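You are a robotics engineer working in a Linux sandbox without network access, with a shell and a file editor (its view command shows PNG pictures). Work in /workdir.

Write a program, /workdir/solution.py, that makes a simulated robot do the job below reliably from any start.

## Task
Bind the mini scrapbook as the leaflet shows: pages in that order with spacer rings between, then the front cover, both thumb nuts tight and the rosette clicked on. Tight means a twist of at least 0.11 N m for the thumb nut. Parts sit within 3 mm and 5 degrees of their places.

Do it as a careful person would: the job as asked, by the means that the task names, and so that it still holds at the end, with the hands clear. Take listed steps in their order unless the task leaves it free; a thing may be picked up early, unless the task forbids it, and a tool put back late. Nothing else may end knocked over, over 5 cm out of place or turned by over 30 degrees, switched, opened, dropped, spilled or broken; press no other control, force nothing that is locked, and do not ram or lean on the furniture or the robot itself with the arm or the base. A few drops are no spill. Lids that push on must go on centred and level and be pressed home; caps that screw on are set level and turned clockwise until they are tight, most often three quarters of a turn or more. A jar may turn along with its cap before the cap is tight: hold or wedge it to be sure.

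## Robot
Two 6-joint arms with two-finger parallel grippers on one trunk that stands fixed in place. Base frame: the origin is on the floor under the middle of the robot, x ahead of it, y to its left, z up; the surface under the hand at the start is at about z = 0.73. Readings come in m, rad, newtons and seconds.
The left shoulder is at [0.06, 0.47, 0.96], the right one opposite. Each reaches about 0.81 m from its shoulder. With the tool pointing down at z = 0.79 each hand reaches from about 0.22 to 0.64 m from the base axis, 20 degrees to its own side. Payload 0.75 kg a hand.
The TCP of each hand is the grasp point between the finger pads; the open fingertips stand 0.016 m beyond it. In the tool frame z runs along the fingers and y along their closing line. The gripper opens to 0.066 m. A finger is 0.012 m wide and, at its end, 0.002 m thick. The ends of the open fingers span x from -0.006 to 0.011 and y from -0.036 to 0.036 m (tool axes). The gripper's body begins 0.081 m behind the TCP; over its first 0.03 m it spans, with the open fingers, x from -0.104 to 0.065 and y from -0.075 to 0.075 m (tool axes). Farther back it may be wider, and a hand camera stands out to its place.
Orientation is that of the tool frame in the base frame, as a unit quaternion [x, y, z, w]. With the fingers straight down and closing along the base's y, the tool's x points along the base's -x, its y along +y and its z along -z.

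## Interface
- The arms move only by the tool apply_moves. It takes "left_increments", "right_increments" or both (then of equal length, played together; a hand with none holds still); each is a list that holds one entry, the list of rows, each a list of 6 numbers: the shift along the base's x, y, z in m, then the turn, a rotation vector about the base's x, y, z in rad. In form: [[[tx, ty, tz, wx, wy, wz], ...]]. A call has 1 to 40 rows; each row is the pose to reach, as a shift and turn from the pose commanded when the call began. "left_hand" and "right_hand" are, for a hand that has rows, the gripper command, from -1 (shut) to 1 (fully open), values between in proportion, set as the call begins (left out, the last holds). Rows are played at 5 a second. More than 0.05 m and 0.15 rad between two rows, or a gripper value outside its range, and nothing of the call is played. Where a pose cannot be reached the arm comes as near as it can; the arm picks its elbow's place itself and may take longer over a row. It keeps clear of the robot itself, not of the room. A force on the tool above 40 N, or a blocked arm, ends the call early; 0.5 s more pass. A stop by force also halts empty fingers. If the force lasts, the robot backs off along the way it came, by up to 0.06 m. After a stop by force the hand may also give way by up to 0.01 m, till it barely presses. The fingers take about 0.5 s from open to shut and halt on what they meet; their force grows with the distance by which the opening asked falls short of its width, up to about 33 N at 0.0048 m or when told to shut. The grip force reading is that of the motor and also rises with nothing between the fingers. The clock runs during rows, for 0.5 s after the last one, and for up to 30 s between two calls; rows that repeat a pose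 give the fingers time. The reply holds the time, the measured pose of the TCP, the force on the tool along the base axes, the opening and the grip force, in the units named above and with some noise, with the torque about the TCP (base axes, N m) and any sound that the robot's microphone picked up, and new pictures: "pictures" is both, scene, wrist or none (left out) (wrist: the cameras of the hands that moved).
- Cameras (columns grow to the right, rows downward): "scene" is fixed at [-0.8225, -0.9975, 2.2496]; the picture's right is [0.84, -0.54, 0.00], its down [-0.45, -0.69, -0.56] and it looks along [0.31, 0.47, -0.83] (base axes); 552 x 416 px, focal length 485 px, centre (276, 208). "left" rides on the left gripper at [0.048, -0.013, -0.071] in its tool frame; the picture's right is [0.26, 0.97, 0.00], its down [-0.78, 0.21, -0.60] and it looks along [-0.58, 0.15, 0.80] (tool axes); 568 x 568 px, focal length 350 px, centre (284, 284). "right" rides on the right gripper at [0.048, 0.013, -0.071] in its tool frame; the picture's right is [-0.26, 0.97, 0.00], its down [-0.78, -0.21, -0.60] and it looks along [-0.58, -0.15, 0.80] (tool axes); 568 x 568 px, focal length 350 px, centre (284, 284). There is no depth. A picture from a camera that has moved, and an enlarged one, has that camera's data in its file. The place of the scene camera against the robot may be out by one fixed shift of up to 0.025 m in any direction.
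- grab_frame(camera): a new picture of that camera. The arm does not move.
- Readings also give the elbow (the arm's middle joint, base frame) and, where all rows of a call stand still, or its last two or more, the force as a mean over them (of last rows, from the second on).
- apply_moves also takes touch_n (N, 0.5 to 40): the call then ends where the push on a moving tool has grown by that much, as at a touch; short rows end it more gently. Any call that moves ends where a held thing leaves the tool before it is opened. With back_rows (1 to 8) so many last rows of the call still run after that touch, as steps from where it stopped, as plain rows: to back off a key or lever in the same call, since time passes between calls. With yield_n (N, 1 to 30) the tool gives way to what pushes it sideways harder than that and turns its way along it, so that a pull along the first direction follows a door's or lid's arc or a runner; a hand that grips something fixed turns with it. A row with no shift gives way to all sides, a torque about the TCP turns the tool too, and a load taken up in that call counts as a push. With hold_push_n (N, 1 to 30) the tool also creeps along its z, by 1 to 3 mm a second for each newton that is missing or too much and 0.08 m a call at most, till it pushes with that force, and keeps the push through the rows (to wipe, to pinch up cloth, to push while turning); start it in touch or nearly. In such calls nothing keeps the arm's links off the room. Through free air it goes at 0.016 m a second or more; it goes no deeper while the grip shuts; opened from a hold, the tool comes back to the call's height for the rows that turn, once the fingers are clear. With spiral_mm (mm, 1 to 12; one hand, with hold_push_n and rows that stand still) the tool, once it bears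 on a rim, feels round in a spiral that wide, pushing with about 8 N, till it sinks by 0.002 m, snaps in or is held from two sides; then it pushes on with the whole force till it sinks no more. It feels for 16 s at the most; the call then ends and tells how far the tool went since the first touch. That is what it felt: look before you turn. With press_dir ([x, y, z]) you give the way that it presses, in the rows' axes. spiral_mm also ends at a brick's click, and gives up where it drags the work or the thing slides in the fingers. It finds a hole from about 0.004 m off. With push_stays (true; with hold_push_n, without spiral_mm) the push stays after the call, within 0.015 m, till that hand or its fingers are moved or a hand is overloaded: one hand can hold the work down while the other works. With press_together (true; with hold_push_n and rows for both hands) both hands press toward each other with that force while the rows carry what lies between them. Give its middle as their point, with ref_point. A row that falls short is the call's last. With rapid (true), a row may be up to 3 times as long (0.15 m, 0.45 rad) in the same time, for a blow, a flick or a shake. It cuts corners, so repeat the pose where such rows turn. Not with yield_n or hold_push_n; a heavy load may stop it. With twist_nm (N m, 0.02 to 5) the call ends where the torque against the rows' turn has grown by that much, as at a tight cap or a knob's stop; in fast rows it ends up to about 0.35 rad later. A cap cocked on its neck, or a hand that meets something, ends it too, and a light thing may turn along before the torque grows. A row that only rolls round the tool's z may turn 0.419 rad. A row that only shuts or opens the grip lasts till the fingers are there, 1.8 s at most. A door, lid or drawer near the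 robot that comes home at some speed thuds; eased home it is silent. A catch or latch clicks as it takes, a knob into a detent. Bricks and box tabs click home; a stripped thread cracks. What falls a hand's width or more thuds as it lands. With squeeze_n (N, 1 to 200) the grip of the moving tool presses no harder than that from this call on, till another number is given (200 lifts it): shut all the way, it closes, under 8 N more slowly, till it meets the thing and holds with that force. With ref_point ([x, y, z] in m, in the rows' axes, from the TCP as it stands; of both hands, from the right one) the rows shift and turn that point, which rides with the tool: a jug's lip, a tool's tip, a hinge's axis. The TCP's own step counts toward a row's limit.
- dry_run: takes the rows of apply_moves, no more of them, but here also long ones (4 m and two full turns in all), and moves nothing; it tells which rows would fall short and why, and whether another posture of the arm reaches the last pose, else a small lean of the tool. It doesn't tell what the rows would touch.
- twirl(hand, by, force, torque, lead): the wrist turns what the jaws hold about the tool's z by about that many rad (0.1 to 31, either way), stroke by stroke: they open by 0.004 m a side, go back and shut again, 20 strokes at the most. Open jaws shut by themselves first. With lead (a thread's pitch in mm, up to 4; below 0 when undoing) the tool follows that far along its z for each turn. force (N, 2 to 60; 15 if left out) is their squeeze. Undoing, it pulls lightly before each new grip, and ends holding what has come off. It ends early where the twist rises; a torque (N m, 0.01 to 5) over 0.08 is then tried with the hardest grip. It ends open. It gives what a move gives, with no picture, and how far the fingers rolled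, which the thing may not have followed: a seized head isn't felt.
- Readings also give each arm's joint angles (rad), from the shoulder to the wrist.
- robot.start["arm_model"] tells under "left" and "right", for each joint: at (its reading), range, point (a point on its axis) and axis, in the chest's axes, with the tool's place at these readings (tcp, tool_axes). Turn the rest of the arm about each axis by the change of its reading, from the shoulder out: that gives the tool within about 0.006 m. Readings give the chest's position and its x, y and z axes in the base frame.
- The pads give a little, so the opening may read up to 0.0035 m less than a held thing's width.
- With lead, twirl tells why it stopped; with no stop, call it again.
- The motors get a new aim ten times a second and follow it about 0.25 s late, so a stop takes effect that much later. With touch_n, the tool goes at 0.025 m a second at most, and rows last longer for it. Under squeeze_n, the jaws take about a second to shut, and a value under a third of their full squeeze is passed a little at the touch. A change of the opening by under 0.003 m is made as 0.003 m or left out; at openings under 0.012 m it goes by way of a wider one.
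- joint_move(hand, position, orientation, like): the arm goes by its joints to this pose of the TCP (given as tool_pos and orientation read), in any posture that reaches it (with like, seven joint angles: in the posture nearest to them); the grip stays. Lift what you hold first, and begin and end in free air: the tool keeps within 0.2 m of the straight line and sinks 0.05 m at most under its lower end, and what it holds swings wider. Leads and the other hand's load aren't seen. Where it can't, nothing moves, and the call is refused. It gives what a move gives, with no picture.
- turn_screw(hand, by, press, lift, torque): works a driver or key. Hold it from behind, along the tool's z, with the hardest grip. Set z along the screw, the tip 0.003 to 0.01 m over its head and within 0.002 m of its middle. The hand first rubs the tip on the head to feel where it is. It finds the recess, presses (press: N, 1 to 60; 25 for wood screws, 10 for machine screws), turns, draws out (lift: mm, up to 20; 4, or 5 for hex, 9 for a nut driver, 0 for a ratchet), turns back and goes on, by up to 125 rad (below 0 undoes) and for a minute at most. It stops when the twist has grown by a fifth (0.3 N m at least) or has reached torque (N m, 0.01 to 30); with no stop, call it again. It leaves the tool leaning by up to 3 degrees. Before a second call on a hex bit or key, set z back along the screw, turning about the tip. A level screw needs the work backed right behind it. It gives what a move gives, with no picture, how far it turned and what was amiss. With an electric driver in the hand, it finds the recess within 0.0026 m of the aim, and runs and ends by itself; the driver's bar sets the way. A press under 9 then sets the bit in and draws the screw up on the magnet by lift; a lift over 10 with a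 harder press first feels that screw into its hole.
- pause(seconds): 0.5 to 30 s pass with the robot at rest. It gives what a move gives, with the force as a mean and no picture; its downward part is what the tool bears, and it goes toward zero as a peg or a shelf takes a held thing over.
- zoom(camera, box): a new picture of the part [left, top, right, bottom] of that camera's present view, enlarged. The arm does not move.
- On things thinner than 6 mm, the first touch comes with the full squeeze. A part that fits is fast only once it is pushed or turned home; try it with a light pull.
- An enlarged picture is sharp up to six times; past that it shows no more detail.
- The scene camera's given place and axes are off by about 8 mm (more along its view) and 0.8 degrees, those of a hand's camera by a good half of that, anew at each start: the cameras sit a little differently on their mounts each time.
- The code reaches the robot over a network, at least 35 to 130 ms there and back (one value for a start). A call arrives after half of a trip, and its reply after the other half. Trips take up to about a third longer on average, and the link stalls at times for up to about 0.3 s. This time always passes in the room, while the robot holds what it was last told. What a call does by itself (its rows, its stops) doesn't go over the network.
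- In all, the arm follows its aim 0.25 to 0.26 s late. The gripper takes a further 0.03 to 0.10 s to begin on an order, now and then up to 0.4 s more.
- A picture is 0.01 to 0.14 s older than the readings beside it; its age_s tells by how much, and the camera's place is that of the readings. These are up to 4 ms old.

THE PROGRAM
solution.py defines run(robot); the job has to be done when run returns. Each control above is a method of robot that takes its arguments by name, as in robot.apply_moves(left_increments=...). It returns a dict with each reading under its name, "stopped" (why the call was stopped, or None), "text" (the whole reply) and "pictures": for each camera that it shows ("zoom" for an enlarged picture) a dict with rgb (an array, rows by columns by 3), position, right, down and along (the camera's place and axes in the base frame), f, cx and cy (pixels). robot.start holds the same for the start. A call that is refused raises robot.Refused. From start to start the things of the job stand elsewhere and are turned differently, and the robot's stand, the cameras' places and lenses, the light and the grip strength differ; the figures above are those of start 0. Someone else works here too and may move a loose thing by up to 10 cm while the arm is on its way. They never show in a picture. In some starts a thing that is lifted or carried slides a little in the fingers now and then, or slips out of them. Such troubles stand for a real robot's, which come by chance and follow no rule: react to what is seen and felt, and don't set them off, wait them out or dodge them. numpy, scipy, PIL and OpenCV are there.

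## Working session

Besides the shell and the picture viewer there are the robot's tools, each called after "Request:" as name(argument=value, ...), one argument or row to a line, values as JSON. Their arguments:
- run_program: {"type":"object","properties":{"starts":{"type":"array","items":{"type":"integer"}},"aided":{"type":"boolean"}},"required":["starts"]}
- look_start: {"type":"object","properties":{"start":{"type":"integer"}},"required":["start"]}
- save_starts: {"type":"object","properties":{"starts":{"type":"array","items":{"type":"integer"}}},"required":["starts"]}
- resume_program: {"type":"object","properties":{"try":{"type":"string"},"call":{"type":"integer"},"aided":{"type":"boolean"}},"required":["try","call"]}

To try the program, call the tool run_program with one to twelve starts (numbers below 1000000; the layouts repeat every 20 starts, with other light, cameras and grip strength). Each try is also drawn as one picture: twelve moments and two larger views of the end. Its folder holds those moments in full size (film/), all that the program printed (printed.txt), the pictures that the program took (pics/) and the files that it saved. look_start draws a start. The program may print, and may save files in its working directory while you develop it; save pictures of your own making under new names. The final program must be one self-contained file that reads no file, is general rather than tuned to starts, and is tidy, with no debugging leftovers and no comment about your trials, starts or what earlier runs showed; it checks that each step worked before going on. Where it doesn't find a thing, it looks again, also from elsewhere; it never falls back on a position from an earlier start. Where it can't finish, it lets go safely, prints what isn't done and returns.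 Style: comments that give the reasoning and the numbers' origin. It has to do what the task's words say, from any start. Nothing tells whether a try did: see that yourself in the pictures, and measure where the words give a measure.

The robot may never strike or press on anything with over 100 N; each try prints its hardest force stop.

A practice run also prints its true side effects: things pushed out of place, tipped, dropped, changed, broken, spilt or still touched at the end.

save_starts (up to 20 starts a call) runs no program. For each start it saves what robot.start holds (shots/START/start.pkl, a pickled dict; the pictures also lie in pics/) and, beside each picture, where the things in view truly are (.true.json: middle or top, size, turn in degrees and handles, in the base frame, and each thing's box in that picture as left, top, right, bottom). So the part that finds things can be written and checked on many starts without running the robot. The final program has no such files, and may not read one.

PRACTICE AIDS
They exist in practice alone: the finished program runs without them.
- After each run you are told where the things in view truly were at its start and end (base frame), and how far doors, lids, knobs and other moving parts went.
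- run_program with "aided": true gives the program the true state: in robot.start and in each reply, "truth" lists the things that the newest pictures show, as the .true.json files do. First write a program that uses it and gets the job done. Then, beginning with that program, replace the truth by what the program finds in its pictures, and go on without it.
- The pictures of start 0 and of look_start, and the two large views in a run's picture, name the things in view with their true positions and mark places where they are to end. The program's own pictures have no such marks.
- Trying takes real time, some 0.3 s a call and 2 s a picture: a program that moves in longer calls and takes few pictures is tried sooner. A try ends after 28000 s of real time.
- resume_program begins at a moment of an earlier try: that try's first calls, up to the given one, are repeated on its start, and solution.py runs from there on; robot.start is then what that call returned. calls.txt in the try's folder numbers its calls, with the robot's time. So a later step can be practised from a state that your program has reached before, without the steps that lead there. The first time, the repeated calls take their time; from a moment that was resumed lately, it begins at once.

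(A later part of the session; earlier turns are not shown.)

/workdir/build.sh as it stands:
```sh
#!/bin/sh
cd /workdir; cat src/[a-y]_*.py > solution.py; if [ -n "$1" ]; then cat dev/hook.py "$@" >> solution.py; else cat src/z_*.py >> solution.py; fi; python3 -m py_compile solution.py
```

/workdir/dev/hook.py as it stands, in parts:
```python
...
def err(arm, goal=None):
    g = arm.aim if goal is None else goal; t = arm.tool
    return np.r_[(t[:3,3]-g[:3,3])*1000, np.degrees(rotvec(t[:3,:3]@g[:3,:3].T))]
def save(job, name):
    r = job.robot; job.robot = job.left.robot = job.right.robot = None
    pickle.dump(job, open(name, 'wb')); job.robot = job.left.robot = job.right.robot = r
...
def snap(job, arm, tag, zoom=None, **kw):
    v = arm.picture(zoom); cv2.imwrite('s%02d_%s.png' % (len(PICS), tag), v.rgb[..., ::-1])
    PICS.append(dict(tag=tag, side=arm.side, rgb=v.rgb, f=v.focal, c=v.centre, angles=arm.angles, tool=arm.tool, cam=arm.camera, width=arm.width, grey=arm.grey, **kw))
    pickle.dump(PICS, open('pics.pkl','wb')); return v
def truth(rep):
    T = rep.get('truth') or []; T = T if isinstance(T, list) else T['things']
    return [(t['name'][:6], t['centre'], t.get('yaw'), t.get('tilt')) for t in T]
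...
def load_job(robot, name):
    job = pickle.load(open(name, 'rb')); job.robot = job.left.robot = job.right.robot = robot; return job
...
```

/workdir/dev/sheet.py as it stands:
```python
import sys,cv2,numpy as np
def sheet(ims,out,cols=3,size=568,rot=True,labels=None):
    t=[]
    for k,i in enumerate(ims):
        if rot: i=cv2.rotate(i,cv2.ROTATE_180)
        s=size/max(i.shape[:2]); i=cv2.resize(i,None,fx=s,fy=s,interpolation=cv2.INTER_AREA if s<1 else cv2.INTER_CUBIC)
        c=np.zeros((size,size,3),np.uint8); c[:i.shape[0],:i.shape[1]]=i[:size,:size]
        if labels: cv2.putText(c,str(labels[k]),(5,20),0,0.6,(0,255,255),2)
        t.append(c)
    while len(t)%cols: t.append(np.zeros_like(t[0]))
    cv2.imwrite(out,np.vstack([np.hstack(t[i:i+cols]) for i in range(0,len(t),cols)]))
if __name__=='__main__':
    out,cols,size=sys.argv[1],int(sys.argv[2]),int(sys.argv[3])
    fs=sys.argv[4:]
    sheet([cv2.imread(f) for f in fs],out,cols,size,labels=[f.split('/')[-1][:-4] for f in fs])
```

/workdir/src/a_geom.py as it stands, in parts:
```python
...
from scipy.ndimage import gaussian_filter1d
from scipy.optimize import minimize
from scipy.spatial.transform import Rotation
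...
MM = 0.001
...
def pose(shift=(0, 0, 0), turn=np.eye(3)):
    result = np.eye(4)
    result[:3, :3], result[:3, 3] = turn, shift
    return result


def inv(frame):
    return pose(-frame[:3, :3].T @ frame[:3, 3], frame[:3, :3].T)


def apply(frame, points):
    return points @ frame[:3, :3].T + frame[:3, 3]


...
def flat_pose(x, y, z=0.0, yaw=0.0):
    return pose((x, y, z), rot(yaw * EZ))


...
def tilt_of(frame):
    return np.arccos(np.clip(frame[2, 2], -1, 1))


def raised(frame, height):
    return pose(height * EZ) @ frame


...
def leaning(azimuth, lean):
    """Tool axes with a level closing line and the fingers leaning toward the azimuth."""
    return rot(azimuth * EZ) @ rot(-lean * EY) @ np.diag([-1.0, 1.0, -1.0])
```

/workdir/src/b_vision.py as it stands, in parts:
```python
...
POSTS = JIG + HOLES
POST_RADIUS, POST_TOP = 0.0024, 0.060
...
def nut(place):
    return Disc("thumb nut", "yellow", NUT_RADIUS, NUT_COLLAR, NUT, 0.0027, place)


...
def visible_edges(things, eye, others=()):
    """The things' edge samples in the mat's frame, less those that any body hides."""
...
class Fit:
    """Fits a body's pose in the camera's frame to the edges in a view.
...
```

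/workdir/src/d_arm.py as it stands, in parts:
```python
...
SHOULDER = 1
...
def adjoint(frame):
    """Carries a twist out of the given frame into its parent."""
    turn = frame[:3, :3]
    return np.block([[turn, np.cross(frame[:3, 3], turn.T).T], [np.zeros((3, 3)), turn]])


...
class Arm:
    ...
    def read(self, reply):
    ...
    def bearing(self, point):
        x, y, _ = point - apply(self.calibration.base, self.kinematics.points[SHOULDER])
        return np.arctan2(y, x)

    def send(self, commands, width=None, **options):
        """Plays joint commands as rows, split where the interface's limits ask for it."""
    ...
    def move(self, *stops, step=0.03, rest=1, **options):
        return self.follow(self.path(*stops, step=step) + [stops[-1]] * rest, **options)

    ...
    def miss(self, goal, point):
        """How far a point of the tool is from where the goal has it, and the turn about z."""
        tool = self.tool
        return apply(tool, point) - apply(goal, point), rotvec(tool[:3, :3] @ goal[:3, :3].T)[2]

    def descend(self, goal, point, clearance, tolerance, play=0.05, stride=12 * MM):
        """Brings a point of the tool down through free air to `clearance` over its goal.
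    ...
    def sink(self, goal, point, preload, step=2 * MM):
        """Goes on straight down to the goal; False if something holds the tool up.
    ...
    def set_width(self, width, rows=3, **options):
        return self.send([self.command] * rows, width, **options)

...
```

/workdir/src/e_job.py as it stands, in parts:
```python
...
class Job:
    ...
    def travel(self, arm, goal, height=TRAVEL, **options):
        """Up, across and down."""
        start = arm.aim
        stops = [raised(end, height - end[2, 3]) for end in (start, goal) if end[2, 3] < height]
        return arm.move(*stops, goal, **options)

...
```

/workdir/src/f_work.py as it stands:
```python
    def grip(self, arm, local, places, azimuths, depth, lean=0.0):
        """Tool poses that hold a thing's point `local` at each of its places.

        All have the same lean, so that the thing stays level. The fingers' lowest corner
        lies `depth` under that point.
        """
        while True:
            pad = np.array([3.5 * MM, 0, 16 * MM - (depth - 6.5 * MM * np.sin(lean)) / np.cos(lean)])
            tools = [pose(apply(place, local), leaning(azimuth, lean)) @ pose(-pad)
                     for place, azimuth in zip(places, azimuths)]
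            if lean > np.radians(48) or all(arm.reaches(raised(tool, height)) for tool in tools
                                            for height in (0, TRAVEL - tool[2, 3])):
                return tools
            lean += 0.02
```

View /workdir/dev/a.png

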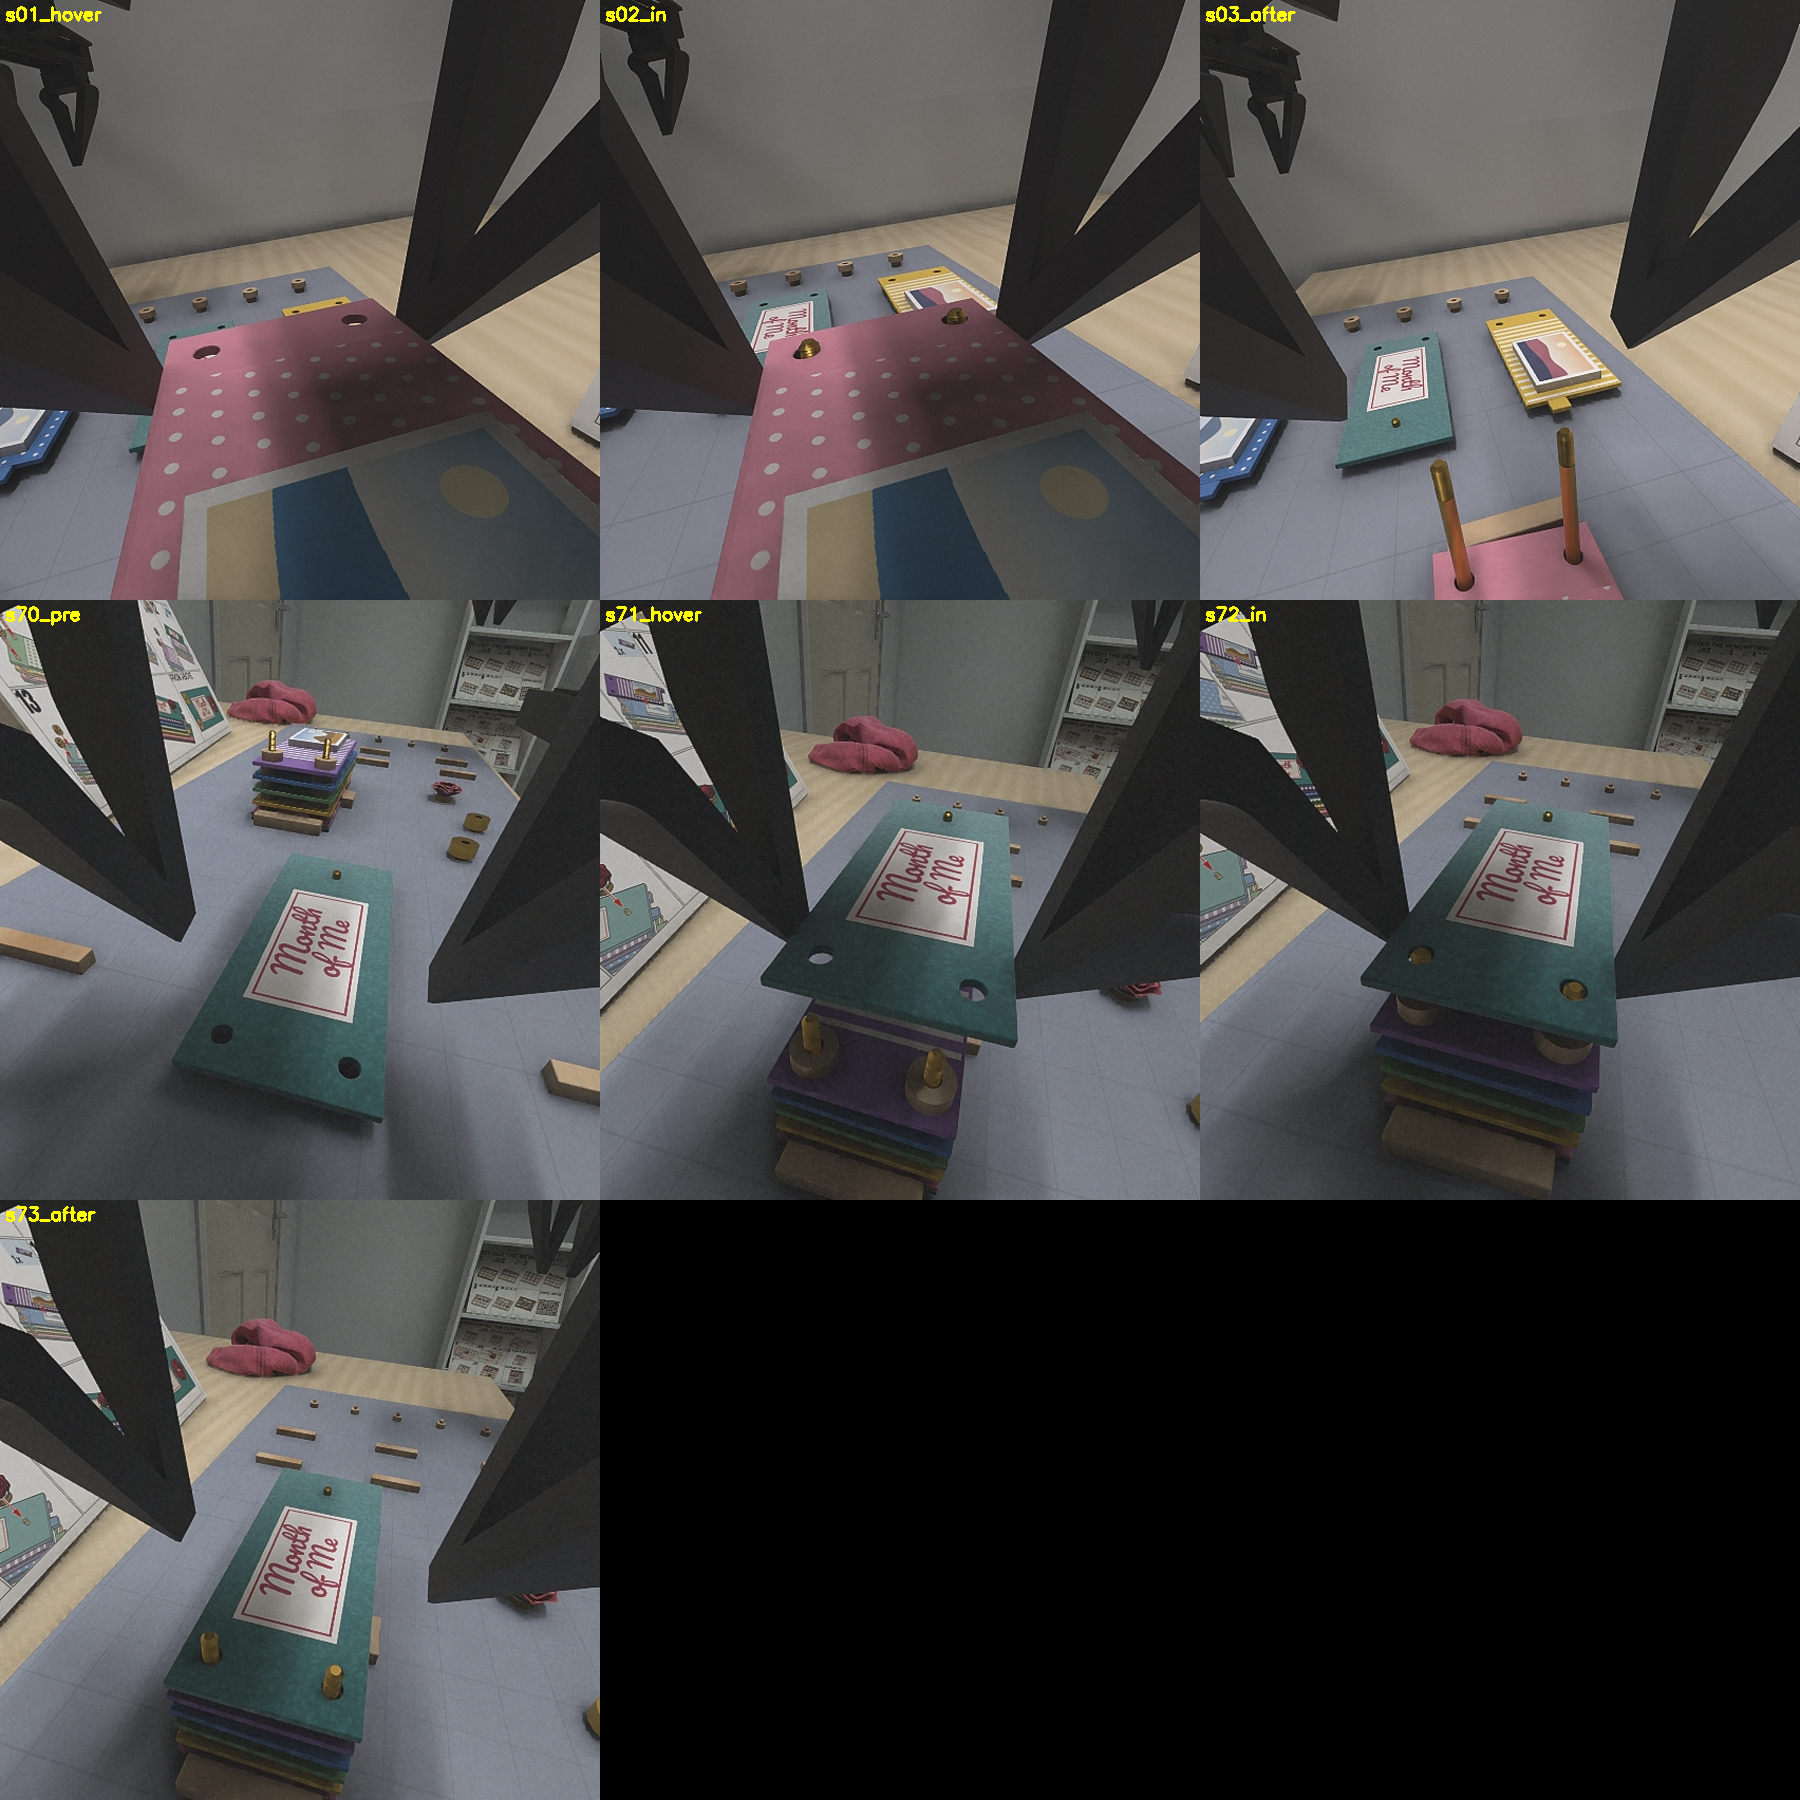

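```bash
cd /workdir; cat >> src/f_work.py <<'E'
    def measure(self, arm, view, thing, doubt, reaches=(10, 7, 5, 3)):
        """Fits a thing that lies level, to within `doubt` of where it was thought to be."""
        others = [other for other in self.things if other is not thing]
        spread = adjoint(thing.place) * [doubt, doubt, 0.3 * MM, 0.003, 0.003, 10 * doubt]
        fit = Fit(view, lambda eye: visible_edges([thing], eye, others), inv(arm.camera), spread, reaches)
        return arm.camera @ fit.pose @ thing.place, fit

E
cat > dev/x4.py <<'E'
def nuts(robot,side='left'): return [t for t in truth(robot.grab_frame(camera=side)) if t[0] in('thumb ','back c','front ') and t[1][0]>.44]
def said(A): return A.reply['text'].split('chest axes')[-1][56:].strip().replace('\n',' | '), A.reply['stopped']
def run(robot):
    job = load_job(robot, '/workdir/runs/019_start0/jobend.pkl'); L, R = job.left, job.right
    A=L; Z=[184,150,384,350]
    n=nut(flat_pose(-.075,.065)); job.supply.append(n); p=POSTS[0]; az=A.bearing(p)
    off=pose((0,0,-.0105))
    pick=pose(n.place[:3,3]+[0,0,.007],leaning(az,0.03))@off; point=np.array([0,0,.0105])
    job.travel(A,raised(pick,.03),width=.04); v=snap(job,A,'pre',place=n.place)
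    n.place,fit=job.measure(A,v,n,1.5*MM); print('nut',n.place[:3,3]*1e3,fit.support,fit.count)
    pick=pose(n.place[:3,3]*[1,1,0]+[0,0,.007],leaning(az,0.03))@off
    A.descend(pick,point,.5*MM,.8*MM); A.set_width(0,7,squeeze_n=30); print('closed',A.width,err(A,pick))
    held=inv(A.tool)@n.place; held[1,3]=0; A.goal=A.angles; A.move(raised(A.tool,.03),step=.01); print('held',held[:3,3]*1e3,A.width)
    top=pose((0,0,0),leaning(az,0.03)); top[:3,3]=p+[0,0,POST_TOP]-top[:3,:3]@held[:3,3]; point=held[:3,3]
    job.travel(A, raised(top,.022), top[2,3]+.035); snap(job,A,'hoverz',Z,held=held)
    for k in range(5):
        A.descend(top, point, 2.5*MM, .6*MM, 1, 5*MM); A.sink(raised(top,-9*MM), point, 5*MM, 4*MM)
        if A.miss(top,point)[0][2]<-1.3*MM: break
        A.move(raised(top,.035),raised(top,.022),step=.012)
    snap(job,A,'in',Z,held=held); print(nuts(robot)); job.top=top; job.point=point; save(job,'jobin.pkl')
    for k in range(8):
        A.read(robot.twirl(hand='left',by=3.14,force=15,torque=.13,lead=.8)); print(k,A.reply['time_s'],A.miss(top,point)[0]*1e3,A.width,A.force,A.reply['left_moment'],said(A)); print(nuts(robot)); snap(job,A,'tw',Z)
        if k==0: print(A.reply['text'])
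E
./build.sh dev/x4.py
```

```text
(no output)
```

Request:
resume_program(
  try="019_start0",
  call=797,
  aided=true,
)

```text
start 0: the program ran to its end; ended at 1012 s after 49 calls; force stops 0; side effects: mini nut is still touched; picture: runs/020_start0/film.png
truly, at the start (base frame, m): photo page middle [0.433, -0.22, 0.759], turned -90.0 degrees; spacer ring middle [0.333, 0.3, 0.757], turned -90.0 degrees; spacer ring middle [0.333, -0.34, 0.757], turned -90.0 degrees; photo page middle [0.533, 0.17, 0.759], turned -90.0 degrees; spacer ring middle [0.383, 0.3, 0.757], turned -90.0 degrees; spacer ring middle [0.383, -0.34, 0.757], turned -90.0 degrees; photo page middle [0.333, -0.22, 0.759], turned -90.0 degrees; spacer ring middle [0.433, -0.34, 0.757], turned -90.0 degrees; photo page middle [0.333, 0.17, 0.759], turned -90.0 degrees; spacer ring middle [0.483, -0.34, 0.757], turned -90.0 degrees; photo page middle [0.533, -0.22, 0.759], turned -90.0 degrees; spacer ring middle [0.533, -0.34, 0.757], turned -90.0 degrees; front cover middle [0.433, 0.17, 0.758], turned -90.0 degrees; thumb nut middle [0.358, 0.045, 0.753], turned 90.0 degrees; thumb nut middle [0.34, -0.013, 0.753], turned 114.0 degrees; snap rosette middle [0.358, -0.082, 0.757], turned 90.0 degrees
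truly, at the end (base frame, m): photo page middle [0.478, -0.025, 0.755], turned -91.0 degrees; photo page middle [0.478, -0.025, 0.764], turned -91.0 degrees; photo page middle [0.479, -0.025, 0.773], turned -91.0 degrees; spacer ring middle [0.474, 0.101, 0.751], turned 47.0 degrees; photo page middle [0.48, -0.025, 0.782], turned -90.0 degrees; photo page middle [0.48, -0.025, 0.791], turned -91.0 degrees; front cover middle [0.481, -0.025, 0.799], turned -89.0 degrees; thumb nut middle [0.461, 0.031, 0.809], turned -28.0 degrees; snap rosette middle [0.358, -0.082, 0.757], turned 90.0 degrees; binding board middle [0.433, -0.02, 0.744], turned -90.0 degrees; back cover middle [0.478, -0.025, 0.778], turned -91.0 degrees; mini scrapbook leaflet middle [0.743, -0.128, 0.863], turned -82.0 degrees; pink baby t-shirt middle [0.66, -0.566, 0.752], its own corners (two of the hem, then the upper outer ends) [[0.707, -0.593, 0.732], [0.647, -0.623, 0.732], [0.612, -0.595, 0.731], [0.738, -0.499, 0.731]], the middle of its top edge [0.631, -0.573, 0.76], 28% lying open
t_elbow: [0.082, -0.46, 1.2651]
chest position: [0.0001, 0.0001, 0.96]
chest axes: [[1.0, 0.0, 0.0], [0.0, 1.0, 0.0], [0.0, 0.0, 1.0]]
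fingers rolled: 2.67
strokes: 5
stopped: the arm has no room for the strokes
1 933.7 [-13.07  17.1  -37.09] 0.0024 [ 5.5 -5.6  6.8] [0.07, -0.05, -0.03] ('0002, 1.0]] | fingers rolled: 0.035 | strokes: 2 | stopped: the grip shut on nothing', 'the grip shut on nothing')
[('front ', [0.482, -0.026, 0.801], -90.0, 2), ('thumb ', [0.462, 0.03, 0.81], -34.0, 2), ('back c', [0.48, -0.026, 0.779], -90.0, 2)]
2 946.9 [-14.42  21.09 -47.11] 0.0 [ 4.1 -5.2  1.8] [0.19, 0.07, -0.02] ('.0]] | fingers rolled: 0.0 | strokes: 0 | stopped: the grip shut on nothing', 'the grip shut on nothing')
[('front ', [0.484, -0.025, 0.802], -89.0, 2), ('thumb ', [0.464, 0.031, 0.811], -26.0, 3), ('back c', [0.48, -0.025, 0.78], -91.0, 3)]
3 977.7 [-16.13  21.04 -45.87] 0.0 [-3.8  3.8  1.7] [-0.03, -0.12, 0.0] ('0001, 1.0]] | fingers rolled: 0.0 | strokes: 0 | stopped: the grip shut on nothing', 'the grip shut on nothing')
[('front ', [0.482, -0.026, 0.8], -89.0, 1), ('thumb ', [0.461, 0.031, 0.81], -25.0, 1), ('back c', [0.479, -0.025, 0.779], -91.0, 1)]
4 1005.1 [-19.74  19.6  -49.95] 0.0 [-9.5 10.3  0.7] [-0.15, -0.22, -0.01] ('ngers rolled: 0.0 | strokes: 0 | stopped: the grip shut on nothing', 'the grip shut on nothing')
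[('front ', [0.481, -0.025, 0.799], -89.0, 0), ('thumb ', [0.461, 0.031, 0.809], -28.0, 0), ('back c', [0.478, -0.025, 0.778], -91.0, 0)]
5 1007.4 [-19.54  19.51 -49.85] 0.0 [-8.2  8.6  0.2] [-0.17, -0.24, -0.03] ('ngers rolled: 0.0 | strokes: 0 | stopped: the jaws are shut, and hold nothing', 'the jaws are shut, and hold nothing')
[('front ', [0.481, -0.025, 0.799], -89.0, 0), ('thumb ', [0.461, 0.031, 0.809], -28.0, 0), ('back c', [0.478, -0.025, 0.778], -91.0, 0)]
6 1009.7 [-19.44  19.51 -49.75] 0.0 [-7.6  7.5  1.2] [-0.18, -0.21, -0.02] ('ngers rolled: 0.0 | strokes: 0 | stopped: the jaws are shut, and hold nothing', 'the jaws are shut, and hold nothing')
[('front ', [0.481, -0.025, 0.799], -89.0, 0), ('thumb ', [0.461, 0.031, 0.809], -28.0, 0), ('back c', [0.478, -0.025, 0.778], -91.0, 0)]
7 1012.0 [-19.34  19.41 -49.65] 0.0 [-6.9  6.7  1.1] [-0.25, -0.25, 0.03] ('.0]] | fingers rolled: 0.0 | strokes: 0 | stopped: the jaws are shut, and hold nothing', 'the jaws are shut, and hold nothing')
[('front ', [0.481, -0.025, 0.799], -89.0, 0), ('thumb ', [0.461, 0.031, 0.809], -28.0, 0), ('back c', [0.478, -0.025, 0.778], -91.0, 0)]
```

```bash
cd /workdir; grep -v '  desc' runs/020_start0/printed.txt | sed 's/ \+/ /g' | cut -c1-420 | head -70;  python3 dev/sheet.py dev/a.png 4 450 runs/020_start0/s[0-9]*.png
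```

```text
nut [-74.75 64.53 -0.14] 0.893939393939394 48
closed 0.0168 [-0.85 -0.14 0.62 -0.02 -0.53 -0.37]
held [-0.11 0. 18.28] 0.0168
 sink 0.0 [ 0.21 -0.05 9.79] -0.1 [ 4.3 -3.4 3.2]
 sink 2.6 [ 0.67 -0.5 8.4 ] -0.1 [ 2.8 -2.4 4. ]
 sink 2.1 [0.1 0.29 4.18] -0.1 [ 1.4 -0.6 6.6]
 sink 4.8 [0.67 0.05 4.09] -0.2 [ 3. -2.6 10.5]
 sink 7.0 [ 0.37 -0.15 3.99] -0.2 [-1.7 3.1 9.8]
[('front ', [0.477, -0.024, 0.799], -90.0, 0), ('thumb ', [0.459, 0.031, 0.809], 91.0, 0), ('back c', [0.478, -0.025, 0.778], -90.0, 0)]
0 895.4 [-0.8 0.18 -4.7 ] 0.0172 [1.4 0. 0.4] [-0.27, -0.09, 0.02] ('ngers rolled: 2.67 | strokes: 5 | stopped: the arm has no room for the strokes', 'the arm has no room for the strokes')
[('front ', [0.477, -0.026, 0.799], -89.0, 0), ('thumb ', [0.458, 0.031, 0.809], -40.0, 0), ('back c', [0.477, -0.025, 0.778], -90.0, 0)]
time_s: 895.4
left_tool_pos: [0.459, 0.0334, 0.8211]
left_orientation: [0.929, -0.369, 0.014, -0.001]
left_ft_force: [1.4, 0.0, 0.4]
left_moment: [-0.27, -0.09, 0.02]
left_gripper_width: 0.0172
left_grasp_force: 12.1
left_joint angles: [0.836, 1.045, 0.0, 0.654, -0.014, 1.419, -3.06]
left_elbow: [0.254, 0.255, 1.059]
right_tool_pos: [0.3251, -0.3563, 0.9226]
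right_orientation: [-0.199, 0.98, -0.007, 0.002]
right_ft_force: [0.5, 0.1, 0.3]
right_moment: [0.0, 0.02, 0.02]
right_gripper_width: 0.034
right_grasp_force: 0.1
right_joint angles: [0.415, -0.117, 0.0, 2.183, -0.017, 1.073, 0.021]
right_elbow: [0.082, -0.46, 1.2651]
chest position: [0.0001, 0.0001, 0.96]
chest axes: [[1.0, 0.0, 0.0], [0.0, 1.0, 0.0], [0.0, 0.0, 1.0]]
fingers rolled: 2.67
strokes: 5
stopped: the arm has no room for the strokes
1 933.7 [-13.07 17.1 -37.09] 0.0024 [ 5.5 -5.6 6.8] [0.07, -0.05, -0.03] ('0002, 1.0]] | fingers rolled: 0.035 | strokes: 2 | stopped: the grip shut on nothing', 'the grip shut on nothing')
[('front ', [0.482, -0.026, 0.801], -90.0, 2), ('thumb ', [0.462, 0.03, 0.81], -34.0, 2), ('back c', [0.48, -0.026, 0.779], -90.0, 2)]
2 946.9 [-14.42 21.09 -47.11] 0.0 [ 4.1 -5.2 1.8] [0.19, 0.07, -0.02] ('.0]] | fingers rolled: 0.0 | strokes: 0 | stopped: the grip shut on nothing', 'the grip shut on nothing')
[('front ', [0.484, -0.025, 0.802], -89.0, 2), ('thumb ', [0.464, 0.031, 0.811], -26.0, 3), ('back c', [0.48, -0.025, 0.78], -91.0, 3)]
3 977.7 [-16.13 21.04 -45.87] 0.0 [-3.8 3.8 1.7] [-0.03, -0.12, 0.0] ('0001, 1.0]] | fingers rolled: 0.0 | strokes: 0 | stopped: the grip shut on nothing', 'the grip shut on nothing')
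[('front ', [0.482, -0.026, 0.8], -89.0, 1), ('thumb ', [0.461, 0.031, 0.81], -25.0, 1), ('back c', [0.479, -0.025, 0.779], -91.0, 1)]
4 1005.1 [-19.74 19.6 -49.95] 0.0 [-9.5 10.3 0.7] [-0.15, -0.22, -0.01] ('ngers rolled: 0.0 | strokes: 0 | stopped: the grip shut on nothing', 'the grip shut on nothing')
[('front ', [0.481, -0.025, 0.799], -89.0, 0), ('thumb ', [0.461, 0.031, 0.809], -28.0, 0), ('back c', [0.478, -0.025, 0.778], -91.0, 0)]
5 1007.4 [-19.54 19.51 -49.85] 0.0 [-8.2 8.6 0.2] [-0.17, -0.24, -0.03] ('ngers rolled: 0.0 | strokes: 0 | stopped: the jaws are shut, and hold nothing', 'the jaws are shut, and hold nothing')
[('front ', [0.481, -0.025, 0.799], -89.0, 0), ('thumb ', [0.461, 0.031, 0.809], -28.0, 0), ('back c', [0.478, -0.025, 0.778], -91.0, 0)]
6 1009.7 [-19.44 19.51 -49.75] 0.0 [-7.6 7.5 1.2] [-0.18, -0.21, -0.02] ('ngers rolled: 0.0 | strokes: 0 | stopped: the jaws are shut, and hold nothing', 'the jaws are shut, and hold nothing')
[('front ', [0.481, -0.025, 0.799], -89.0, 0), ('thumb ', [0.461, 0.031, 0.809], -28.0, 0), ('back c', [0.478, -0.025, 0.778], -91.0, 0)]
7 1012.0 [-19.34 19.41 -49.65] 0.0 [-6.9 6.7 1.1] [-0.25, -0.25, 0.03] ('.0]] | fingers rolled: 0.0 | strokes: 0 | stopped: the jaws are shut, and hold nothing', 'the jaws are shut, and hold nothing')
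[('front ', [0.481, -0.025, 0.799], -89.0, 0), ('thumb ', [0.461, 0.031, 0.809], -28.0, 0), ('back c', [0.478, -0.025, 0.778], -91.0, 0)]
```

View /workdir/dev/a.png

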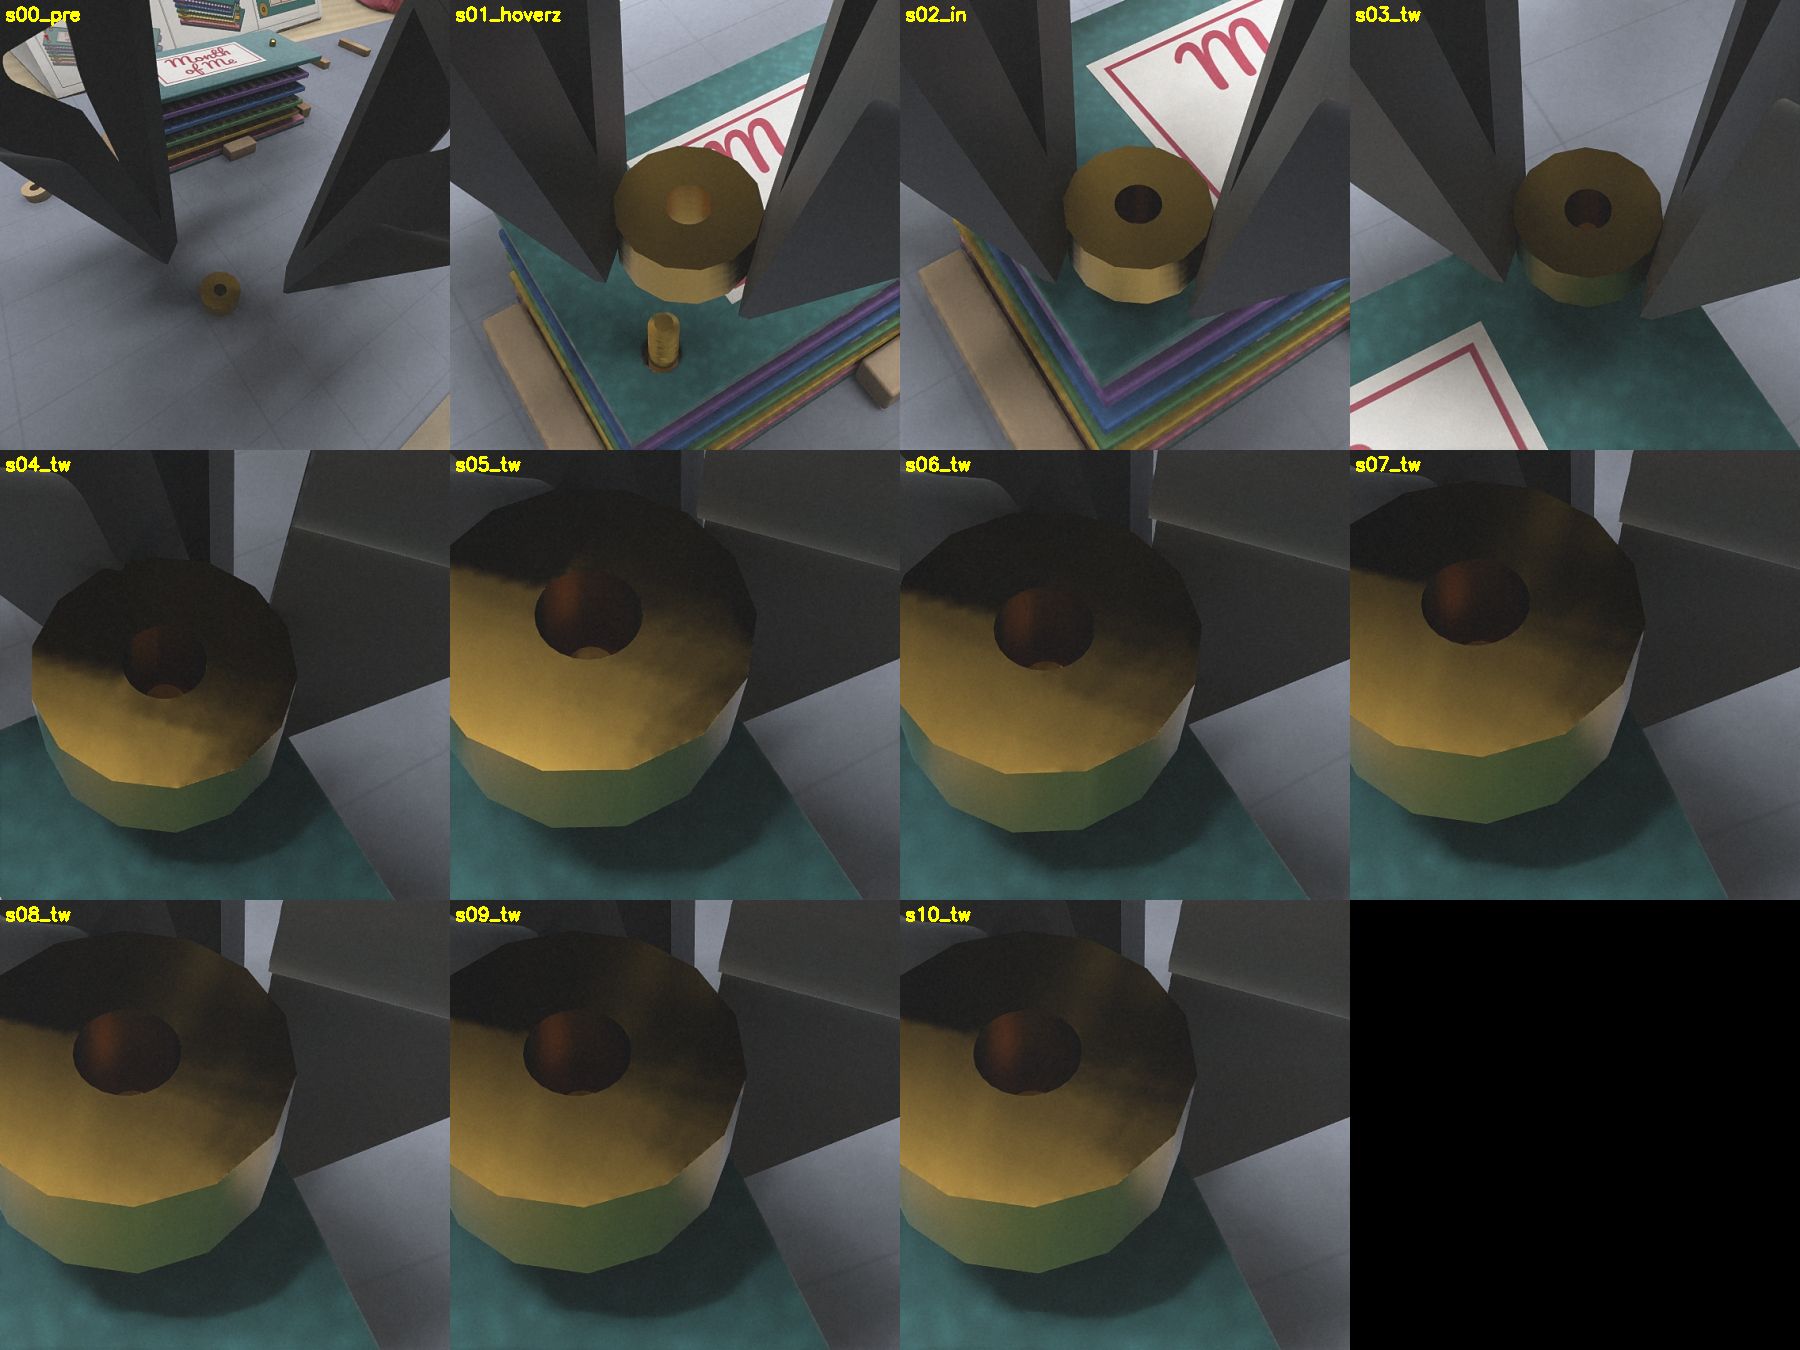

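```bash
cd /workdir
cat >> src/f_work.py <<'E'
    def swing(self, arm, centre, pad):
        """Joint readings that turn the jaws clockwise about the upright through `centre`.

        The hand has to lean to reach the posts, so the wrist goes round as well. It leans up
        to 12 degrees more at the stroke's ends, which keeps the sticky shoulder still; the
        pads pivot on the nut by that much.
        """
        def angles(turn, lean):
            tool = pose(centre, leaning(arm.bearing(centre) + turn, lean)) @ pose(-pad)
            return arm.calibration.angles(tool, arm.angles)

        least = np.pi - tilt_of(arm.tool)
        half = min(np.arccos(np.sin(least) / np.sin(least + np.radians(12))), np.radians(65))
        stroke = []
        for turn in np.linspace(half, -half, 2 * int(half / 0.13) + 3):
            lean = brentq(lambda lean: angles(turn, lean)[SHOULDER] - arm.angles[SHOULDER],
                          least - 0.08, least + 0.45, xtol=1e-4)
            stroke.append(angles(turn, lean))
        return np.array(stroke)

E
sed -i 's/from scipy.optimize import minimize/from scipy.optimize import brentq/' src/a_geom.py
cat > dev/x4.py <<'E'
def nuts(robot,side='left'): return [t[1:] for t in truth(robot.grab_frame(camera=side)) if t[0] in('thumb ','back c') and t[1][0]>.44]
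def run(robot):
    job = load_job(robot, '/workdir/runs/019_start0/jobend.pkl'); L, R = job.left, job.right
    globals()['trace']=lambda *a: None
    A=L; Z=[184,150,384,350]
    n=nut(flat_pose(-.075,.065)); job.supply.append(n); p=POSTS[1]; az=A.bearing(p); local=np.array([0,0,.007])
    seat=flat_pose(*p[:2],.055)
    pick,put=job.grip(A,local,[n.place,seat],[az,az],5*MM,np.radians(6)); print('lean',180-np.degrees(tilt_of(pick)))
    job.travel(A,raised(pick,.03),width=.04); v=snap(job,A,'pre',place=n.place)
    n.place,fit=job.measure(A,v,n,1.5*MM); n.place=flat_pose(*n.place[:2,3]); print('nut',n.place[:3,3]*1e3,fit.support,fit.count)
    pick,put=job.grip(A,local,[n.place,seat],[az,az],5*MM,np.radians(6)); pad=apply(inv(pick)@n.place,local)
    A.descend(pick,pad,.5*MM,.8*MM); A.set_width(0,7,squeeze_n=30); print('closed',A.width,err(A,pick))
    held=inv(A.tool)@n.place; held=pose((0,-apply(held,local)[1],0))@held; A.goal=A.angles; A.move(raised(A.tool,.03),step=.01); print('held',held[:3,3]*1e3,A.width)
    top=raised(seat,.005)@inv(held); point=held[:3,3]
    job.travel(A, raised(top,.022), top[2,3]+.035); snap(job,A,'hoverz',Z,held=held)
    for k in range(5):
        A.descend(top, point, 2.5*MM, .7*MM, 1, 5*MM); A.sink(raised(top,-9*MM), point, 5*MM, 4*MM); print('in',A.miss(top,point)[0]*1e3)
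        if A.miss(top,point)[0][2]<-3*MM: break
        A.move(raised(top,.035),raised(top,.022),step=.012)
    print(nuts(robot))
    centre=p+[0,0,.0615]; pad=apply(inv(A.tool),centre)*[1,0,1]; print('pad',pad*1e3,'e',(A.command-A.angles)*1e3)
    S=job.swing(A,centre,pad); lag=np.zeros(6); lag[1]=(A.command-A.angles)[1]-.012
    print(len(S),S[0],S[len(S)//2],S[-1])
    def play(S,**o):
        C=S+lag; d=np.sign(np.diff(S,axis=0,prepend=S[:1])); C[:,0]+=.0025*d[:,0]
        return A.send(C,**o)
    def rep(tag): print(tag,'%.0f'%A.reply['time_s'],(apply(A.tool,pad)-centre)*1e3,'w',A.width,'F',A.force,'M',A.reply['left_moment'],'e',(A.command-A.angles)*1e3)
    play(S[len(S)//2:]); rep('first'); print(nuts(robot))
    last=None; sq=8; stuck=0
    for k in range(34):
        A.set_width(.027,2); play(S[::-1]); rep(' back')
        A.set_width(0,6 if sq<9 else 5,squeeze_n=sq); play(S); rep('turn sq%d'%sq); N=nuts(robot); print('     ',N)
        yaw=[t for t in N if t[0][2]>.8]; yaw=yaw[0][1] if yaw else None
        if yaw is not None and last is not None and (last-yaw)%360<40 or (last is not None and yaw is not None and (last-yaw)%360>340):
            stuck+=1; sq={8:12,12:16,16:22,22:33,33:33}[sq]; snap(job,A,'stuck',Z)
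            if stuck>5: break
        last=yaw
    A.set_width(.03,2); A.goal=A.angles; A.move(raised(A.tool,.04),step=.012); snap(job,A,'end'); save(job,'job.pkl')
E
./build.sh dev/x4.py
```

```text
(no output)
```

Request:
resume_program(
  try="019_start0",
  call=797,
  aided=true,
)

```text
start 0: the program crashed; ended at 873 s after 30 calls; force stops 0; side effects: mini nut is still touched; picture: runs/021_start0/film.png
truly, at the start (base frame, m): photo page middle [0.433, -0.22, 0.759], turned -90.0 degrees; spacer ring middle [0.333, 0.3, 0.757], turned -90.0 degrees; spacer ring middle [0.333, -0.34, 0.757], turned -90.0 degrees; photo page middle [0.533, 0.17, 0.759], turned -90.0 degrees; spacer ring middle [0.383, 0.3, 0.757], turned -90.0 degrees; spacer ring middle [0.383, -0.34, 0.757], turned -90.0 degrees; photo page middle [0.333, -0.22, 0.759], turned -90.0 degrees; spacer ring middle [0.433, -0.34, 0.757], turned -90.0 degrees; photo page middle [0.333, 0.17, 0.759], turned -90.0 degrees; spacer ring middle [0.483, -0.34, 0.757], turned -90.0 degrees; photo page middle [0.533, -0.22, 0.759], turned -90.0 degrees; spacer ring middle [0.533, -0.34, 0.757], turned -90.0 degrees; front cover middle [0.433, 0.17, 0.758], turned -90.0 degrees; thumb nut middle [0.358, 0.045, 0.753], turned 90.0 degrees; thumb nut middle [0.34, -0.013, 0.753], turned 114.0 degrees; snap rosette middle [0.358, -0.082, 0.757], turned 90.0 degrees
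truly, at the end (base frame, m): photo page middle [0.478, -0.025, 0.755], turned -91.0 degrees; photo page middle [0.477, -0.024, 0.764], turned -91.0 degrees; photo page middle [0.477, -0.025, 0.773], turned -92.0 degrees; photo page middle [0.477, -0.025, 0.782], turned -91.0 degrees; photo page middle [0.477, -0.025, 0.791], turned -91.0 degrees; spacer ring middle [0.497, 0.031, 0.792], turned -127.0 degrees; spacer ring middle [0.46, 0.031, 0.793], turned -52.0 degrees; front cover middle [0.478, -0.024, 0.799], turned -91.0 degrees; thumb nut middle [0.498, 0.031, 0.809], turned 90.0 degrees; snap rosette middle [0.358, -0.082, 0.757], turned 90.0 degrees; back cover middle [0.478, -0.025, 0.778], turned -91.0 degrees; binding board middle [0.433, -0.02, 0.744], turned -90.0 degrees; mini scrapbook leaflet middle [0.743, -0.128, 0.863], turned -82.0 degrees; pink baby t-shirt middle [0.66, -0.566, 0.752], its own corners (two of the hem, then the upper outer ends) [[0.707, -0.593, 0.732], [0.647, -0.623, 0.732], [0.612, -0.595, 0.731], [0.738, -0.499, 0.731]], the middle of its top edge [0.631, -0.573, 0.76], 28% lying open
lean 17.45915590261646
nut [-74.73  64.84   0.  ] 0.8989898989898989 51
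closed 0.0168 [-0.53  0.57 -0.72  0.36 -0.69 -0.11]
held [ 4.72 -0.09 19.01] 0.0168
in [ 1.35 -0.59 -5.02]
[([0.498, 0.031, 0.809], 90.0, 0), ([0.478, -0.025, 0.778], -91.0, 0)]
pad [ 3.93 -0.   12.38] e [-5.98  3.2  -3.11  1.77 -1.89 -7.15]
Traceback (most recent call last):
  File "solution.py", line 1017, in run
    S=job.swing(A,centre,pad); lag=np.zeros(6); lag[1]=(A.command-A.angles)[1]-.012
  File "solution.py", line 948, in swing
    lean = brentq(lambda lean: angles(turn, lean)[SHOULDER] - arm.angles[SHOULDER],
ValueError: f(a) and f(b) must have different signs
```

```bash
cd /workdir; R=$(ls -d runs/* | tail -1); echo $R; cat $R/printed.txt | sed 's/ \+/ /g' | cut -c1-200 | head -64
```

```text
runs/021_start0
lean 17.45915590261646
nut [-74.73 64.84 0. ] 0.8989898989898989 51
closed 0.0168 [-0.53 0.57 -0.72 0.36 -0.69 -0.11]
held [ 4.72 -0.09 19.01] 0.0168
in [ 1.35 -0.59 -5.02]
[([0.498, 0.031, 0.809], 90.0, 0), ([0.478, -0.025, 0.778], -91.0, 0)]
pad [ 3.93 -0. 12.38] e [-5.98 3.2 -3.11 1.77 -1.89 -7.15]
Traceback (most recent call last):
 File "solution.py", line 1017, in run
 S=job.swing(A,centre,pad); lag=np.zeros(6); lag[1]=(A.command-A.angles)[1]-.012
 File "solution.py", line 948, in swing
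 lean = brentq(lambda lean: angles(turn, lean)[SHOULDER] - arm.angles[SHOULDER],
ValueError: f(a) and f(b) must have different signs
```

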